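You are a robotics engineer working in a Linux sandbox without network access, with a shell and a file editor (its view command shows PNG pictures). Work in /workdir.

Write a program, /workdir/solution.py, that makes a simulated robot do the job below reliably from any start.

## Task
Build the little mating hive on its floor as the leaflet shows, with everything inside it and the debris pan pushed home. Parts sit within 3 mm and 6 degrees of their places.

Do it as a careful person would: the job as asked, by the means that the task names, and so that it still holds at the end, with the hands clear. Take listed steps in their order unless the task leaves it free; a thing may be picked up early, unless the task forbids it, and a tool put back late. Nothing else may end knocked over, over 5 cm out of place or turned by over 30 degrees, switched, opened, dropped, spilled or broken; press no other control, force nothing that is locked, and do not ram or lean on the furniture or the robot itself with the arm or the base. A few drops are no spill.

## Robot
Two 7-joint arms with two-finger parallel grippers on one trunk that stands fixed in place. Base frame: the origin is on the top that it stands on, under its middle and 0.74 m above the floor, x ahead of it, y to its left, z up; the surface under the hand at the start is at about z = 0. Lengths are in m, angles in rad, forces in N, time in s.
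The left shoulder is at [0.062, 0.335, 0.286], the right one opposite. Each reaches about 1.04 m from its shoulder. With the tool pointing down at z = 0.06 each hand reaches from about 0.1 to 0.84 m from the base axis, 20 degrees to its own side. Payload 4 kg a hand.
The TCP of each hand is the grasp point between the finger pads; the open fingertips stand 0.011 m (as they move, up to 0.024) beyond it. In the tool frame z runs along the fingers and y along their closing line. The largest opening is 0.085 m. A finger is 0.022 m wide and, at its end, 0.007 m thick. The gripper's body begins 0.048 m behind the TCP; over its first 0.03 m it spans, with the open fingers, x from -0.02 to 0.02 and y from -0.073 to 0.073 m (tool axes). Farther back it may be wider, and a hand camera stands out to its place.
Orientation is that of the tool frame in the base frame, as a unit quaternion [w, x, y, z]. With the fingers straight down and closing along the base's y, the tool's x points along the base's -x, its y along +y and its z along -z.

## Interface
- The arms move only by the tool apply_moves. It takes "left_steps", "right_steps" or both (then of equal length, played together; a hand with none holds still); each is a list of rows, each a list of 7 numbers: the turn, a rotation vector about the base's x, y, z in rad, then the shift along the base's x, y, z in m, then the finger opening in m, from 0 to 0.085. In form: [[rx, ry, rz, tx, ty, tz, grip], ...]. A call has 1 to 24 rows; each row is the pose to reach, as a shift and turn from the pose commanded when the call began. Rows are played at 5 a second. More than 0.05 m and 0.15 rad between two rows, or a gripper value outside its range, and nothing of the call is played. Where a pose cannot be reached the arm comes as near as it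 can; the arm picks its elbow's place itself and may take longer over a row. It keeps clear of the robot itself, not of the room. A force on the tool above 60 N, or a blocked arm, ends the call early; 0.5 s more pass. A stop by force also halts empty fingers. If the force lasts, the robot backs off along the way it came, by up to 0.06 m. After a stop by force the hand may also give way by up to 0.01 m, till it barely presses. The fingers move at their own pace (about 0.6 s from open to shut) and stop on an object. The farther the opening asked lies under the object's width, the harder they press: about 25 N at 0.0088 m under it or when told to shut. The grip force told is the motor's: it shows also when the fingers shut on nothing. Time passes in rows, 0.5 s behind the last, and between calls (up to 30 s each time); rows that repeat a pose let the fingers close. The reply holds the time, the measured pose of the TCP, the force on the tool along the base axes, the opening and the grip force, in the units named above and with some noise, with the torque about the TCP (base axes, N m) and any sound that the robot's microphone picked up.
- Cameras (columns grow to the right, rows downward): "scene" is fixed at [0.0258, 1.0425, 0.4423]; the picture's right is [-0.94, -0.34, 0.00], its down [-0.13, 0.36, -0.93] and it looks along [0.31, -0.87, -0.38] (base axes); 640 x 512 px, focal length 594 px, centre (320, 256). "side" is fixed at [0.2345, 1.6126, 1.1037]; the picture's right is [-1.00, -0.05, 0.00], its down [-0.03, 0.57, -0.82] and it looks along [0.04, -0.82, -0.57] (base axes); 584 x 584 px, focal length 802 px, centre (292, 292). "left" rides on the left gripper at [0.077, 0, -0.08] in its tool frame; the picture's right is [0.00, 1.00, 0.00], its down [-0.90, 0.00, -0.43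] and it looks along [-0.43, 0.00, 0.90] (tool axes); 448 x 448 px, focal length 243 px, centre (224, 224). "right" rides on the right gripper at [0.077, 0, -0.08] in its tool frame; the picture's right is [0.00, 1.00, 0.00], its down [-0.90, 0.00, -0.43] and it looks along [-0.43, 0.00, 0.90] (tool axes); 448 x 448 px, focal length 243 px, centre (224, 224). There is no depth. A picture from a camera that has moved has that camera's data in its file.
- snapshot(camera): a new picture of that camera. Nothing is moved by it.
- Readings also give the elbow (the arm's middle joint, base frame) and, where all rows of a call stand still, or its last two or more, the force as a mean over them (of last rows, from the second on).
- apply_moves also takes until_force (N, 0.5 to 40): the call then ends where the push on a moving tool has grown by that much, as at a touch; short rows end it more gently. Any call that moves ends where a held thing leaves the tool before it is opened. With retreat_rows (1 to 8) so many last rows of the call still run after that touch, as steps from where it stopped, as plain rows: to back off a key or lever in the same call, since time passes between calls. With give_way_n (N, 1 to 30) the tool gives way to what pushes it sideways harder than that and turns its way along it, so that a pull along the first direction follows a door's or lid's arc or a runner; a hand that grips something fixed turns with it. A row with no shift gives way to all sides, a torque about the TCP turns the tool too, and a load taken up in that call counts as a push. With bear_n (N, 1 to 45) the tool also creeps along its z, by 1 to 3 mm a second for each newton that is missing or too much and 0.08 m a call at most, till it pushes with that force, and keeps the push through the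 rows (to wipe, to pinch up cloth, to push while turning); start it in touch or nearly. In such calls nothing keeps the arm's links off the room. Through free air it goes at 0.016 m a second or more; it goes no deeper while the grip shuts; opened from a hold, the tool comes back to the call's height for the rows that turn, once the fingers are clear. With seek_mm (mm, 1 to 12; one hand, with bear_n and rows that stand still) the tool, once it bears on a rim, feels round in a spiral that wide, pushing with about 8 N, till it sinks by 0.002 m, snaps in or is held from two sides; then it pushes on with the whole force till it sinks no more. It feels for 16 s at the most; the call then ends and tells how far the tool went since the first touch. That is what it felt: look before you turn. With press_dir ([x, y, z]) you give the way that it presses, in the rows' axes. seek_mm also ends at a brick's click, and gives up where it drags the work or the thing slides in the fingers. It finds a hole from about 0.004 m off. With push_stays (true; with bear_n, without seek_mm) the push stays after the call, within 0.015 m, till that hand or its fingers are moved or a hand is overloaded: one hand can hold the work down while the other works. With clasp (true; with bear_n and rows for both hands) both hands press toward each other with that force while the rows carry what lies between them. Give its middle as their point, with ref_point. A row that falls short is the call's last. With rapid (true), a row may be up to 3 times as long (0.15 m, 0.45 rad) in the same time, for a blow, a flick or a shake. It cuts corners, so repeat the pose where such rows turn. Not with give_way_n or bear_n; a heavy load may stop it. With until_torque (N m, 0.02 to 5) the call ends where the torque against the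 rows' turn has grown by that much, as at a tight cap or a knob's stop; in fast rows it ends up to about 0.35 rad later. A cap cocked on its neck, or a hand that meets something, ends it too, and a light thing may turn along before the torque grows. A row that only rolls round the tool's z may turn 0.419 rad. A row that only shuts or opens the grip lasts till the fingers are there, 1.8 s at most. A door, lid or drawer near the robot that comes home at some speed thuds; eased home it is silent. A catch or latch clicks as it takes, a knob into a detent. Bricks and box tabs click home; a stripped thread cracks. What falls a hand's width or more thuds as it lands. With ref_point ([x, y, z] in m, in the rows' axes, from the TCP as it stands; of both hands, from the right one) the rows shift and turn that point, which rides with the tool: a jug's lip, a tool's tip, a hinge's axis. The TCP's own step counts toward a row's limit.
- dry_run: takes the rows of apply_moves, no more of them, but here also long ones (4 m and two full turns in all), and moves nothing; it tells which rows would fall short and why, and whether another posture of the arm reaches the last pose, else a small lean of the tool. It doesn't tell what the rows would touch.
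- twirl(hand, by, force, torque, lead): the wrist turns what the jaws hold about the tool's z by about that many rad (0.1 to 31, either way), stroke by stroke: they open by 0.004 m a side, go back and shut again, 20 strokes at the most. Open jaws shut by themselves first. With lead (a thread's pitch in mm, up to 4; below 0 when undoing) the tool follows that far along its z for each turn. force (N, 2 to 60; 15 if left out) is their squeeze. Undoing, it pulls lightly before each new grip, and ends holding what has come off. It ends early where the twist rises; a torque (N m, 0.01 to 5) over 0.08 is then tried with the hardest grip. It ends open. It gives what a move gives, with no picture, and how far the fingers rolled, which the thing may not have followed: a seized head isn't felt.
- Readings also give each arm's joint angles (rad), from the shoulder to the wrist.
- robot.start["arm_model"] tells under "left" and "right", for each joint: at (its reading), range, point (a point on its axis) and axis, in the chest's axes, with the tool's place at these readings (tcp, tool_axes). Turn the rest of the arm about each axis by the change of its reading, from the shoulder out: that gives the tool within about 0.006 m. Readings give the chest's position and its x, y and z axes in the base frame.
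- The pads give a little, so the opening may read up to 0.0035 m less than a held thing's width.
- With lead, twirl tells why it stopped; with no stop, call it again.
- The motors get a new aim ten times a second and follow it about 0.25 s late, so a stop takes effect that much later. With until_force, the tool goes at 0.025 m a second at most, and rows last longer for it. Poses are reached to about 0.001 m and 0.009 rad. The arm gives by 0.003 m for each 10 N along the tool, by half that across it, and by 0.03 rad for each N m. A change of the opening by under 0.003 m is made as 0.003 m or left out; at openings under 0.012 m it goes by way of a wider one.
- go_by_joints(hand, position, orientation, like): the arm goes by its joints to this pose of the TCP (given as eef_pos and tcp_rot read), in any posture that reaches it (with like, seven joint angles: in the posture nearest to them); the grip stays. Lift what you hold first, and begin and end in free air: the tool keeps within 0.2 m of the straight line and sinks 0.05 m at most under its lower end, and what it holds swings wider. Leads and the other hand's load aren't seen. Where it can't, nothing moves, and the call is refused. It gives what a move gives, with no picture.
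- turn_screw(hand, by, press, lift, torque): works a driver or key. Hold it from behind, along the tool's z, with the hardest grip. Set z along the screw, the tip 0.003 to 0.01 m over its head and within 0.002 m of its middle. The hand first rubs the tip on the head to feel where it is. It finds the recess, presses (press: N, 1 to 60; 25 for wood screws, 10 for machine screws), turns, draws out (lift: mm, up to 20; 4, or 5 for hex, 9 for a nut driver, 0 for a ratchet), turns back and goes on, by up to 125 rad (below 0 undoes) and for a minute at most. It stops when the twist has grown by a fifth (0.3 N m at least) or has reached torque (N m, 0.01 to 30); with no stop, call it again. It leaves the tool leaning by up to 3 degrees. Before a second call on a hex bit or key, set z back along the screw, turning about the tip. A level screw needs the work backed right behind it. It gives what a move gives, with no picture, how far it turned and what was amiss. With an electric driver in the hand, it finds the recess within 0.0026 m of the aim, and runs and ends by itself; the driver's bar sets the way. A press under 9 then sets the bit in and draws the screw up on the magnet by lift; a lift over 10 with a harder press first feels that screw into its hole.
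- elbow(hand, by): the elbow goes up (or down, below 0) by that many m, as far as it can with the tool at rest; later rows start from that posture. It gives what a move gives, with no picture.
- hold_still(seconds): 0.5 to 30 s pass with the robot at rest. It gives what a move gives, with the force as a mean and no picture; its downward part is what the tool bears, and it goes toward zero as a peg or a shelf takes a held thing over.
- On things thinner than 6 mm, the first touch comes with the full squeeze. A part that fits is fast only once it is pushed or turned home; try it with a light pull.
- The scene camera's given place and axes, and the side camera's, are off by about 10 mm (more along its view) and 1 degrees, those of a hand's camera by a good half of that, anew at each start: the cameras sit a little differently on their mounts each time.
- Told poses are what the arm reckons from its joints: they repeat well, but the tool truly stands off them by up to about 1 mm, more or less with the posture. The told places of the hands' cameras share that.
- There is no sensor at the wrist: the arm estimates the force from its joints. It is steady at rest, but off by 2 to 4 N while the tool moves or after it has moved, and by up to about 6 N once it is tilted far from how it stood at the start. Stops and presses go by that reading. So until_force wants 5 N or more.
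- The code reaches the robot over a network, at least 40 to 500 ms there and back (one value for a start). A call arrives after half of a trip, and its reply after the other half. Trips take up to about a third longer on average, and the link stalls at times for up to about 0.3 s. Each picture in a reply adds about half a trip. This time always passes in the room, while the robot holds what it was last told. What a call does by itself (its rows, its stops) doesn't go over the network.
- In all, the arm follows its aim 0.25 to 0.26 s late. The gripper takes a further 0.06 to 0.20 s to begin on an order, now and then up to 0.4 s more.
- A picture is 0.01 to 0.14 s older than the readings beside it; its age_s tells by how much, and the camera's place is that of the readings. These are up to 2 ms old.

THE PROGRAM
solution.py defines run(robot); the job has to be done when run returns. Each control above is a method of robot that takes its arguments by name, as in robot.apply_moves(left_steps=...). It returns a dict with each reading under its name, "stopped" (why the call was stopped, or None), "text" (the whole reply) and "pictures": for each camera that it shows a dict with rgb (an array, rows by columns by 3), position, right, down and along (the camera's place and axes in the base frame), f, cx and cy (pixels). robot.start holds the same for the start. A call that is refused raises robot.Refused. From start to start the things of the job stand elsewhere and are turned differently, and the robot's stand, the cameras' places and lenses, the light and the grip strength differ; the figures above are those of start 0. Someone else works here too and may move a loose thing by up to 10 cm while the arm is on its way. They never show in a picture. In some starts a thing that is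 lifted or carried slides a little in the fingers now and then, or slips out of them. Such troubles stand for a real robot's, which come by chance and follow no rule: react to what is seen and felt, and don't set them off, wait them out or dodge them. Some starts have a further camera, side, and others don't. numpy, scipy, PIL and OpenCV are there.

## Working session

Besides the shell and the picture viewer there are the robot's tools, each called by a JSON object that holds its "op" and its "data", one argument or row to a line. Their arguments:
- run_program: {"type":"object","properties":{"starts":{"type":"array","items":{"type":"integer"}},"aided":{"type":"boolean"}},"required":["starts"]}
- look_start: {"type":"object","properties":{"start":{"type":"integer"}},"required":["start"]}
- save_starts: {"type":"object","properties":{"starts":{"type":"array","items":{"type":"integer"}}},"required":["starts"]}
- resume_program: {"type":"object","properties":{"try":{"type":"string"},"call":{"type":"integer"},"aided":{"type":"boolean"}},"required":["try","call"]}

Start 0 reads:
time_s: 0.0
left_eef_pos: [0.3683, 0.0772, 0.3272]
left_tcp_rot: [0.0, 0.0, 1.0, 0.0]
left_ft_force: [0.0, 0.0, 0.0]
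left_torque: [0.0, 0.0, 0.0]
left_finger_gap: 0.0851
left_grasp_force: 0.0
left_joint angles: [0.468, 0.23, -0.278, 1.539, 0.063, 1.381, 2.393]
left_elbow: [0.1469, 0.292, 0.6961]
right_eef_pos: [0.4516, -0.3032, 0.3169]
right_tcp_rot: [0.0, 0.0, 1.0, -0.001]
right_ft_force: [0.0, 0.0, 0.0]
right_torque: [0.0, 0.0, 0.0]
right_finger_gap: 0.0851
right_grasp_force: 0.1
right_joint angles: [-0.812, 0.625, -1.518, 1.566, 0.625, 1.545, 2.428]
right_elbow: [0.2169, -0.5132, 0.6308]
chest position: [-0.0, -0.0002, 0.2861]
chest axes: [[1.0, 0.0, 0.0], [0.0, 1.0, 0.0], [0.0, 0.0, 1.0]]
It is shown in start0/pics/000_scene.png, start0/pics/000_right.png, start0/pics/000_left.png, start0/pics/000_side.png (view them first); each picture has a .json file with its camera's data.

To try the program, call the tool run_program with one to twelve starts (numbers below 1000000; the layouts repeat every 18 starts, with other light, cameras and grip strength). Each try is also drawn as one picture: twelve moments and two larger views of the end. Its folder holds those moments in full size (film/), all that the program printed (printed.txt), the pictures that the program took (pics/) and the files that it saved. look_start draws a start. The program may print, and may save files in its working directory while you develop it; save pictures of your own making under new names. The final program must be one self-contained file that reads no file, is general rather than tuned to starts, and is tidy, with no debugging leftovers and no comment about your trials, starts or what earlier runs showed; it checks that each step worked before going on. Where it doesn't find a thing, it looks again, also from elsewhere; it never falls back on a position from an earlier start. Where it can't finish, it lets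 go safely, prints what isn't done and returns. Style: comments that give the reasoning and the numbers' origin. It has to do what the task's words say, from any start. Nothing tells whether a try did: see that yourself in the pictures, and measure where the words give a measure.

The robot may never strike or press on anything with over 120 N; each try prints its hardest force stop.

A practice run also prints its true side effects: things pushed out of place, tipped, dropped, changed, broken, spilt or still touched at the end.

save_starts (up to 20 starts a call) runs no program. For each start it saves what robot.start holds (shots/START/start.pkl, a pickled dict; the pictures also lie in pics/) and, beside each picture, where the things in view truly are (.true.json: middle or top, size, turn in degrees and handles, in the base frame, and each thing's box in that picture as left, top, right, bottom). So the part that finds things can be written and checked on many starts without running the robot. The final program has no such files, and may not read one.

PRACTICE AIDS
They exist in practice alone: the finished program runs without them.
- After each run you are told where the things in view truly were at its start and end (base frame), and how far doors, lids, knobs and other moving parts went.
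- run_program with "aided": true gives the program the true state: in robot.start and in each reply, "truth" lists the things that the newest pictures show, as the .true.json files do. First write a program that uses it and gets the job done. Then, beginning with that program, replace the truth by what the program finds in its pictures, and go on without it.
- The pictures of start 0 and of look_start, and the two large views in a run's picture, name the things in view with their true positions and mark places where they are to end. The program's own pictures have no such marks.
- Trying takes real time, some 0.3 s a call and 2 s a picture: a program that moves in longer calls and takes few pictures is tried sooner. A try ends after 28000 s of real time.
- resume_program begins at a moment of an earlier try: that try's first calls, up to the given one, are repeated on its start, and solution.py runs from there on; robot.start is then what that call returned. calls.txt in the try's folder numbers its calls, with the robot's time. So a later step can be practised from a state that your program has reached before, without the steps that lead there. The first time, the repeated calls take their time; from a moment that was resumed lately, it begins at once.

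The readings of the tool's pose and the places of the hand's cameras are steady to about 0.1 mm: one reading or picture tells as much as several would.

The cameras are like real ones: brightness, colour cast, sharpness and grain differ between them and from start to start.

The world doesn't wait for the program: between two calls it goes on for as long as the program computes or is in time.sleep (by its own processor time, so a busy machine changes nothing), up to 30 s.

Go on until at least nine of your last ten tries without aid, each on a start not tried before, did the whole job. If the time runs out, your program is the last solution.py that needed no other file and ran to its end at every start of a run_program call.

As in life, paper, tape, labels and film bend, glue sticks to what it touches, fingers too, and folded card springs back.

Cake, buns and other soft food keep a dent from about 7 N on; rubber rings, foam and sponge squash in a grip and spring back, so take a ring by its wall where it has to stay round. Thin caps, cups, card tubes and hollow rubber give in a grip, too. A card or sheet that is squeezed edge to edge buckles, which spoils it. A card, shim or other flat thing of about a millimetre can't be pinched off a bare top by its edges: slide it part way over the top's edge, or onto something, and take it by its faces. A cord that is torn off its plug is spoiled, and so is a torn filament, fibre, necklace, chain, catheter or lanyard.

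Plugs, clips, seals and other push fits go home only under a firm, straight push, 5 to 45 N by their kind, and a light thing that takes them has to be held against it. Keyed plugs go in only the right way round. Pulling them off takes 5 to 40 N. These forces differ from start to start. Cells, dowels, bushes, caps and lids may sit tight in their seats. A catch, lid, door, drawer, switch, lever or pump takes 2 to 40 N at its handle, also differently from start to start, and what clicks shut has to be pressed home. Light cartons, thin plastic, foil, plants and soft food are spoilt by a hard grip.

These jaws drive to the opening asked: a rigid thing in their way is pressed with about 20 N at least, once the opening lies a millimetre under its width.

```bash
cd /workdir; ls -laR . | head -50; cat start0/pics/*.json; nproc; free -g; python3 -V
```

```text
.:
total 16
drwxr-xr-x  4 agent agent 4096 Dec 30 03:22 .
drwxr-xr-x 22 root  root  4096 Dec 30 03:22 ..
drwxr-xr-x  2 agent agent 4096 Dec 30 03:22 pics
drwxr-xr-x  3 agent agent 4096 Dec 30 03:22 start0

./pics:
total 8
drwxr-xr-x 2 agent agent 4096 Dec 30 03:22 .
drwxr-xr-x 4 agent agent 4096 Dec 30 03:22 ..

./start0:
total 12
drwxr-xr-x 3 agent agent 4096 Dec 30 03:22 .
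drwxr-xr-x 4 agent agent 4096 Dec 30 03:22 ..
drwxr-xr-x 2 agent agent 4096 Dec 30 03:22 pics

./start0/pics:
total 1528
drwxr-xr-x 2 agent agent   4096 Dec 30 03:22 .
drwxr-xr-x 3 agent agent   4096 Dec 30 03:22 ..
-rw-r--r-- 1 agent agent    194 Jan  1  1970 000_left.json
-rw-r--r-- 1 agent agent 319021 Jan  1  1970 000_left.png
-rw-r--r-- 1 agent agent    196 Jan  1  1970 000_right.json
-rw-r--r-- 1 agent agent 303056 Jan  1  1970 000_right.png
-rw-r--r-- 1 agent agent    198 Jan  1  1970 000_scene.json
-rw-r--r-- 1 agent agent 437673 Jan  1  1970 000_scene.png
-rw-r--r-- 1 agent agent    199 Jan  1  1970 000_side.json
-rw-r--r-- 1 agent agent 477328 Jan  1  1970 000_side.png
{"position": [0.2908, 0.0775, 0.4075], "right": [0.0011, 1.0, 0.0015], "down": [0.9022, -0.0016, 0.4312], "along": [0.4312, 0.0008, -0.9022], "f": 242.6, "cx": 224.0, "cy": 224.0, "age_s": 0.03}{"position": [0.3758, -0.3021, 0.3975], "right": [0.0008, 1.0, -0.0002], "down": [0.9019, -0.0006, 0.432], "along": [0.432, -0.0005, -0.9019], "f": 242.6, "cx": 224.0, "cy": 224.0, "age_s": 0.016}{"position": [0.0258, 1.0425, 0.4423], "right": [-0.941, -0.3383, 0.0], "down": [-0.1282, 0.3565, -0.9255], "along": [0.3131, -0.8709, -0.3788], "f": 593.6, "cx": 320.0, "cy": 256.0, "age_s": 0.081}{"position": [0.2345, 1.6126, 1.1037], "right": [-0.9987, -0.0516, 0.0], "down": [-0.0293, 0.5667, -0.8234], "along": [0.0425, -0.8223, -0.5675], "f": 802.3, "cx": 292.0, "cy": 292.0, "age_s": 0.098}2
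               total        used        free      shared  buff/cache   available
Mem:               3           0           3           0           0           3
Swap:              0           0           0
Python 3.13.15
```

View /workdir/start0/pics/000_scene.png

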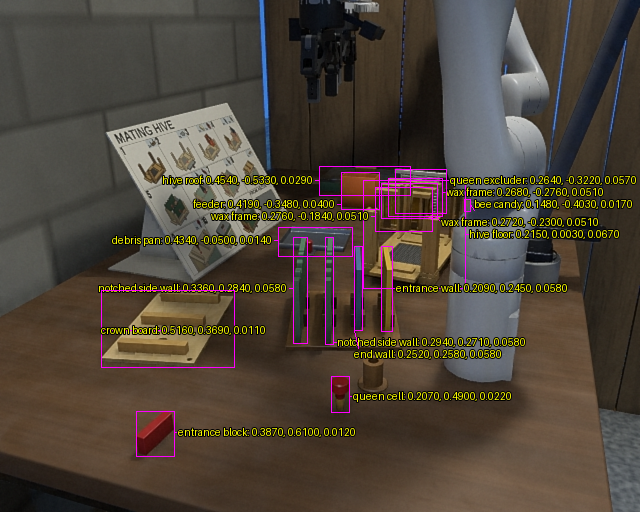

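View /workdir/start0/pics/000_right.png

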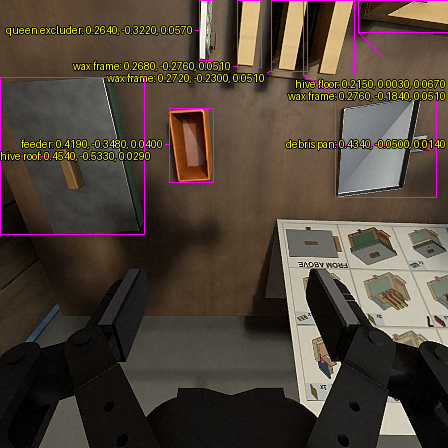

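View /workdir/start0/pics/000_left.png

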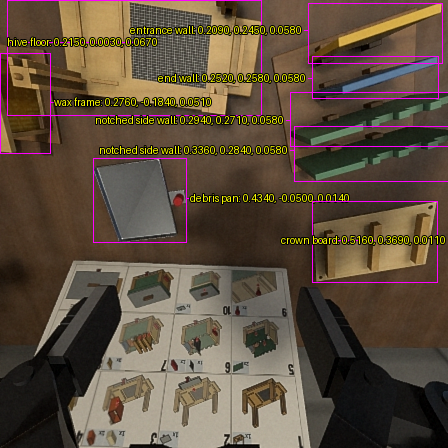

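View /workdir/start0/pics/000_side.png

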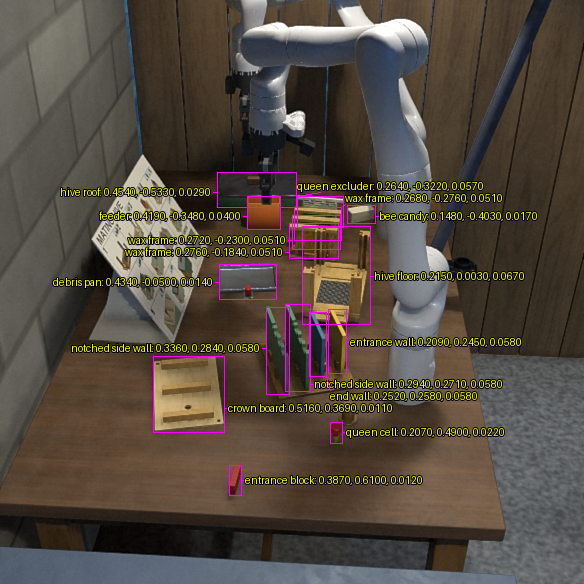

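{"op": "save_starts", "data": {
  "starts": [0,1,2,3,4,5,6,7,8,9,10,11,12,13,14,15,16,17]
}}

```text
shots/0: start.pkl, pics/000_scene.true.json, pics/000_right.true.json, pics/000_left.true.json, pics/000_side.true.json
shots/1: start.pkl, pics/000_scene.true.json, pics/000_right.true.json, pics/000_left.true.json, pics/000_side.true.json
shots/2: start.pkl, pics/000_scene.true.json, pics/000_right.true.json, pics/000_left.true.json, pics/000_side.true.json
shots/3: start.pkl, pics/000_scene.true.json, pics/000_right.true.json, pics/000_left.true.json, pics/000_side.true.json
shots/4: start.pkl, pics/000_scene.true.json, pics/000_right.true.json, pics/000_left.true.json, pics/000_side.true.json
shots/5: start.pkl, pics/000_scene.true.json, pics/000_right.true.json, pics/000_left.true.json, pics/000_side.true.json
shots/6: start.pkl, pics/000_scene.true.json, pics/000_right.true.json, pics/000_left.true.json, pics/000_side.true.json
shots/7: start.pkl, pics/000_scene.true.json, pics/000_right.true.json, pics/000_left.true.json, pics/000_side.true.json
shots/8: start.pkl, pics/000_scene.true.json, pics/000_right.true.json, pics/000_left.true.json, pics/000_side.true.json
shots/9: start.pkl, pics/000_scene.true.json, pics/000_right.true.json, pics/000_left.true.json, pics/000_side.true.json
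shots/10: start.pkl, pics/000_scene.true.json, pics/000_right.true.json, pics/000_left.true.json, pics/000_side.true.json
shots/11: start.pkl, pics/000_scene.true.json, pics/000_right.true.json, pics/000_left.true.json, pics/000_side.true.json
shots/12: start.pkl, pics/000_scene.true.json, pics/000_right.true.json, pics/000_left.true.json, pics/000_side.true.json
shots/13: start.pkl, pics/000_scene.true.json, pics/000_right.true.json, pics/000_left.true.json, pics/000_side.true.json
shots/14: start.pkl, pics/000_scene.true.json, pics/000_right.true.json, pics/000_left.true.json, pics/000_side.true.json
shots/15: start.pkl, pics/000_scene.true.json, pics/000_right.true.json, pics/000_left.true.json, pics/000_side.true.json
shots/16: start.pkl, pics/000_scene.true.json, pics/000_right.true.json, pics/000_left.true.json, pics/000_side.true.json
shots/17: start.pkl, pics/000_scene.true.json, pics/000_right.true.json, pics/000_left.true.json, pics/000_side.true.json
```

```bash
cd /workdir; ls shots/0 shots/0/pics; cat shots/0/pics/000_side.true.json; echo; python3 -c "
import pickle,pprint
d=pickle.load(open('shots/0/start.pkl','rb'))
for k,v in d.items():
    if k=='pictures':
        for c,p in v.items(): print(c,{a:(b if a!='rgb' else b.shape) for a,b in p.items()})
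    else: print(k); pprint.pprint(v)
"
```

```text
shots/0:
pics
start.pkl

shots/0/pics:
000_left.json
000_left.png
000_left.true.json
000_right.json
000_right.png
000_right.true.json
000_scene.json
000_scene.png
000_scene.true.json
000_side.json
000_side.png
000_side.true.json
{"time_s": 0.0, "things": [{"name": "hive floor", "centre": [0.215, 0.003, 0.067], "size": [0.247, 0.134, 0.134], "yaw": -96.0, "tilt": 0, "foot_top_z": [0.0, 0.134], "box": [302, 226, 370, 324]}, {"name": "debris pan", "centre": [0.434, -0.05, 0.014], "size": [0.139, 0.137, 0.028], "yaw": -172.0, "tilt": 0, "foot_top_z": [0.0, 0.028], "box": [219, 264, 276, 299]}, {"name": "notched side wall", "centre": [0.294, 0.271, 0.058], "size": [0.177, 0.008, 0.1], "yaw": -73.0, "tilt": 0, "foot_top_z": [0.008, 0.108], "box": [285, 304, 310, 391]}, {"name": "notched side wall", "centre": [0.336, 0.284, 0.058], "size": [0.177, 0.008, 0.1], "yaw": -73.0, "tilt": 0, "foot_top_z": [0.008, 0.108], "box": [266, 307, 289, 394]}, {"name": "entrance wall", "centre": [0.209, 0.245, 0.058], "size": [0.097, 0.008, 0.1], "yaw": -73.0, "tilt": 0, "foot_top_z": [0.008, 0.108], "box": [328, 309, 346, 373]}, {"name": "end wall", "centre": [0.252, 0.258, 0.058], "size": [0.097, 0.008, 0.1], "yaw": -73.0, "tilt": 0, "foot_top_z": [0.008, 0.108], "box": [309, 312, 326, 376]}, {"name": "wax frame", "centre": [0.268, -0.276, 0.051], "size": [0.018, 0.124, 0.085], "yaw": -95.0, "tilt": 0, "foot_top_z": [0.008, 0.093], "box": [294, 207, 341, 240]}, {"name": "wax frame", "centre": [0.272, -0.23, 0.051], "size": [0.018, 0.124, 0.085], "yaw": -95.0, "tilt": 0, "foot_top_z": [0.008, 0.093], "box": [292, 215, 340, 249]}, {"name": "wax frame", "centre": [0.276, -0.184, 0.051], "size": [0.018, 0.124, 0.085], "yaw": -95.0, "tilt": 0, "foot_top_z":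 [0.008, 0.093], "box": [289, 223, 338, 258]}, {"name": "queen excluder", "centre": [0.264, -0.322, 0.057], "size": [0.006, 0.124, 0.098], "yaw": -95.0, "tilt": 0, "foot_top_z": [0.008, 0.106], "box": [297, 196, 343, 227]}, {"name": "feeder", "centre": [0.419, -0.348, 0.04], "size": [0.045, 0.09, 0.08], "yaw": -87.0, "tilt": 0, "foot_top_z": [0.0, 0.08], "box": [247, 196, 280, 229]}, {"name": "bee candy", "centre": [0.148, -0.403, 0.017], "size": [0.032, 0.072, 0.034], "yaw": 115.0, "tilt": 0, "foot_top_z": [0.0, 0.034], "box": [347, 205, 375, 223]}, {"name": "crown board", "centre": [0.516, 0.369, 0.011], "size": [0.214, 0.134, 0.022], "yaw": -78.0, "tilt": 0, "foot_top_z": [0.0, 0.022], "box": [153, 356, 224, 432]}, {"name": "queen cell", "centre": [0.207, 0.49, 0.022], "size": [0.022, 0.022, 0.043], "yaw": -45.0, "tilt": 0, "foot_top_z": [0.0, 0.043], "box": [330, 422, 342, 443]}, {"name": "entrance block", "centre": [0.387, 0.61, 0.012], "size": [0.012, 0.05, 0.024], "yaw": -5.0, "tilt": 0, "foot_top_z": [0.0, 0.024], "box": [229, 465, 241, 495]}, {"name": "hive roof", "centre": [0.454, -0.533, 0.029], "size": [0.229, 0.149, 0.057], "yaw": -177.0, "tilt": 0, "foot_top_z": [0.0, 0.057], "box": [217, 172, 296, 207]}]}
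stopped
None
text
('time_s: 0.0\n'
 'left_eef_pos: [0.3683, 0.0772, 0.3272]\n'
 'left_tcp_rot: [0.0, 0.0, 1.0, 0.0]\n'
 'left_ft_force: [0.0, 0.0, 0.0]\n'
 'left_torque: [0.0, 0.0, 0.0]\n'
 'left_finger_gap: 0.0851\n'
 'left_grasp_force: 0.0\n'
 'left_joint angles: [0.468, 0.23, -0.278, 1.539, 0.063, 1.381, 2.393]\n'
 'left_elbow: [0.1469, 0.292, 0.6961]\n'
 'right_eef_pos: [0.4516, -0.3032, 0.3169]\n'
 'right_tcp_rot: [0.0, 0.0, 1.0, -0.001]\n'
 'right_ft_force: [0.0, 0.0, 0.0]\n'
 'right_torque: [0.0, 0.0, 0.0]\n'
 'right_finger_gap: 0.0851\n'
 'right_grasp_force: 0.1\n'
 'right_joint angles: [-0.812, 0.625, -1.518, 1.566, 0.625, 1.545, 2.428]\n'
 'right_elbow: [0.2169, -0.5132, 0.6308]\n'
 'chest position: [-0.0, -0.0002, 0.2861]\n'
 'chest axes: [[1.0, 0.0, 0.0], [0.0, 1.0, 0.0], [0.0, 0.0, 1.0]]')
time_s
0.0
left_eef_pos
[0.3683, 0.0772, 0.3272]
left_tcp_rot
[0.0, 0.0, 1.0, 0.0]
left_ft_force
[0.0, 0.0, 0.0]
left_torque
[0.0, 0.0, 0.0]
left_finger_gap
0.0851
left_grasp_force
0.0
left_joint angles
[0.468, 0.23, -0.278, 1.539, 0.063, 1.381, 2.393]
left_elbow
[0.1469, 0.292, 0.6961]
right_eef_pos
[0.4516, -0.3032, 0.3169]
right_tcp_rot
[0.0, 0.0, 1.0, -0.001]
right_ft_force
[0.0, 0.0, 0.0]
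right_torque
[0.0, 0.0, 0.0]
right_finger_gap
0.0851
right_grasp_force
0.1
right_joint angles
[-0.812, 0.625, -1.518, 1.566, 0.625, 1.545, 2.428]
right_elbow
[0.2169, -0.5132, 0.6308]
chest position
[-0.0, -0.0002, 0.2861]
chest axes
[[1.0, 0.0, 0.0], [0.0, 1.0, 0.0], [0.0, 0.0, 1.0]]
scene {'position': array([0.0258, 1.0425, 0.4423]), 'right': array([-0.941 , -0.3383,  0.    ]), 'down': array([-0.1282,  0.3565, -0.9255]), 'along': array([ 0.3131, -0.8709, -0.3788]), 'f': 593.6, 'cx': 320.0, 'cy': 256.0, 'age_s': 0.081, 'rgb': (512, 640, 3)}
right {'position': array([ 0.3758, -0.3021,  0.3975]), 'right': array([ 8.e-04,  1.e+00, -2.e-04]), 'down': array([ 9.019e-01, -6.000e-04,  4.320e-01]), 'along': array([ 4.320e-01, -5.000e-04, -9.019e-01]), 'f': 242.6, 'cx': 224.0, 'cy': 224.0, 'age_s': 0.016, 'rgb': (448, 448, 3)}
left {'position': array([0.2908, 0.0775, 0.4075]), 'right': array([0.0011, 1.    , 0.0015]), 'down': array([ 0.9022, -0.0016,  0.4312]), 'along': array([ 4.312e-01,  8.000e-04, -9.022e-01]), 'f': 242.6, 'cx': 224.0, 'cy': 224.0, 'age_s': 0.03, 'rgb': (448, 448, 3)}
side {'position': array([0.2345, 1.6126, 1.1037]), 'right': array([-0.9987, -0.0516,  0.    ]), 'down': array([-0.0293,  0.5667, -0.8234]), 'along': array([ 0.0425, -0.8223, -0.5675]), 'f': 802.3, 'cx': 292.0, 'cy': 292.0, 'age_s': 0.098, 'rgb': (584, 584, 3)}
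arm_model
{'left': {'at': [0.4681, 0.23056, -0.27663, 1.53903, 0.0637, 1.38108, 2.39215],
          'axis': [[0.0, 0.0, -1.0],
                   [0.4512, 0.8924, 0.0],
                   [0.2039, -0.1031, 0.9736],
                   [0.6714, 0.7385, -0.0624],
                   [0.7186, -0.6693, -0.1887],
                   [0.6816, 0.7318, 0.0],
                   [-0.0001, 0.0002, -1.0]],
          'point': [[0.06, 0.33, -0.1283],
                    [0.0624, 0.3348, 0.0],
                    [0.1082, 0.3188, 0.2049],
                    [0.1468, 0.2924, 0.4101],
                    [0.2923, 0.1482, 0.3711],
                    [0.3683, 0.0772, 0.3511],
                    [0.3682, 0.0771, 0.1837]],
          'range': [[-3.05433, 3.05433],
                    [-2.19911, 2.19911],
                    [-3.05433, 3.05433],
                    [0.03491, 2.53073],
                    [-3.05433, 3.05433],
                    [-2.04204, 2.04204],
                    [-3.05433, 3.05433]],
          'slides': [False, False, False, False, False, False, False],
          'tcp': [0.3682, 0.0771, 0.0416],
          'tool_axes': [[-1.0, 0.0004, 0.0001],
                        [0.0004, 1.0, 0.0002],
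                        [-0.0001, 0.0002, -1.0]]},
 'right': {'at': [-0.81175,
                  0.62448,
                  -1.51913,
                  1.56591,
                  0.6257,
                  1.54514,
                  2.4274],
           'axis': [[0.0, 0.0, 1.0],
                    [0.7255, 0.6882, 0.0],
                    [-0.4024, 0.4242, -0.8113],
                    [-0.5201, 0.6234, 0.5839],
                    [-0.7554, -0.6548, 0.0262],
                    [-0.655, 0.7556, -0.0019],
                    [-0.0008, 0.0018, 1.0]],
           'point': [[0.06, -0.33, -0.1283],
                     [0.0561, -0.3337, 0.0],
                     [0.1361, -0.4273, 0.1707],
                     [0.2175, -0.5126, 0.3451],
                     [0.3716, -0.3722, 0.3434],
                     [0.4515, -0.3027, 0.3406],
                     [0.4515, -0.3028, 0.1731]],
           'range': [[-3.05433, 3.05433],
                     [-2.19911, 2.19911],
                     [-3.05433, 3.05433],
                     [0.03491, 2.53073],
                     [-3.05433, 3.05433],
                     [-2.04204, 2.04204],
                     [-3.05433, 3.05433]],
           'slides': [False, False, False, False, False, False, False],
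           'tcp': [0.4516, -0.3031, 0.0311],
           'tool_axes': [[-1.0, 0.0, -0.0008],
                         [0.0, 1.0, -0.0018],
                         [0.0008, -0.0018, -1.0]]}}
```

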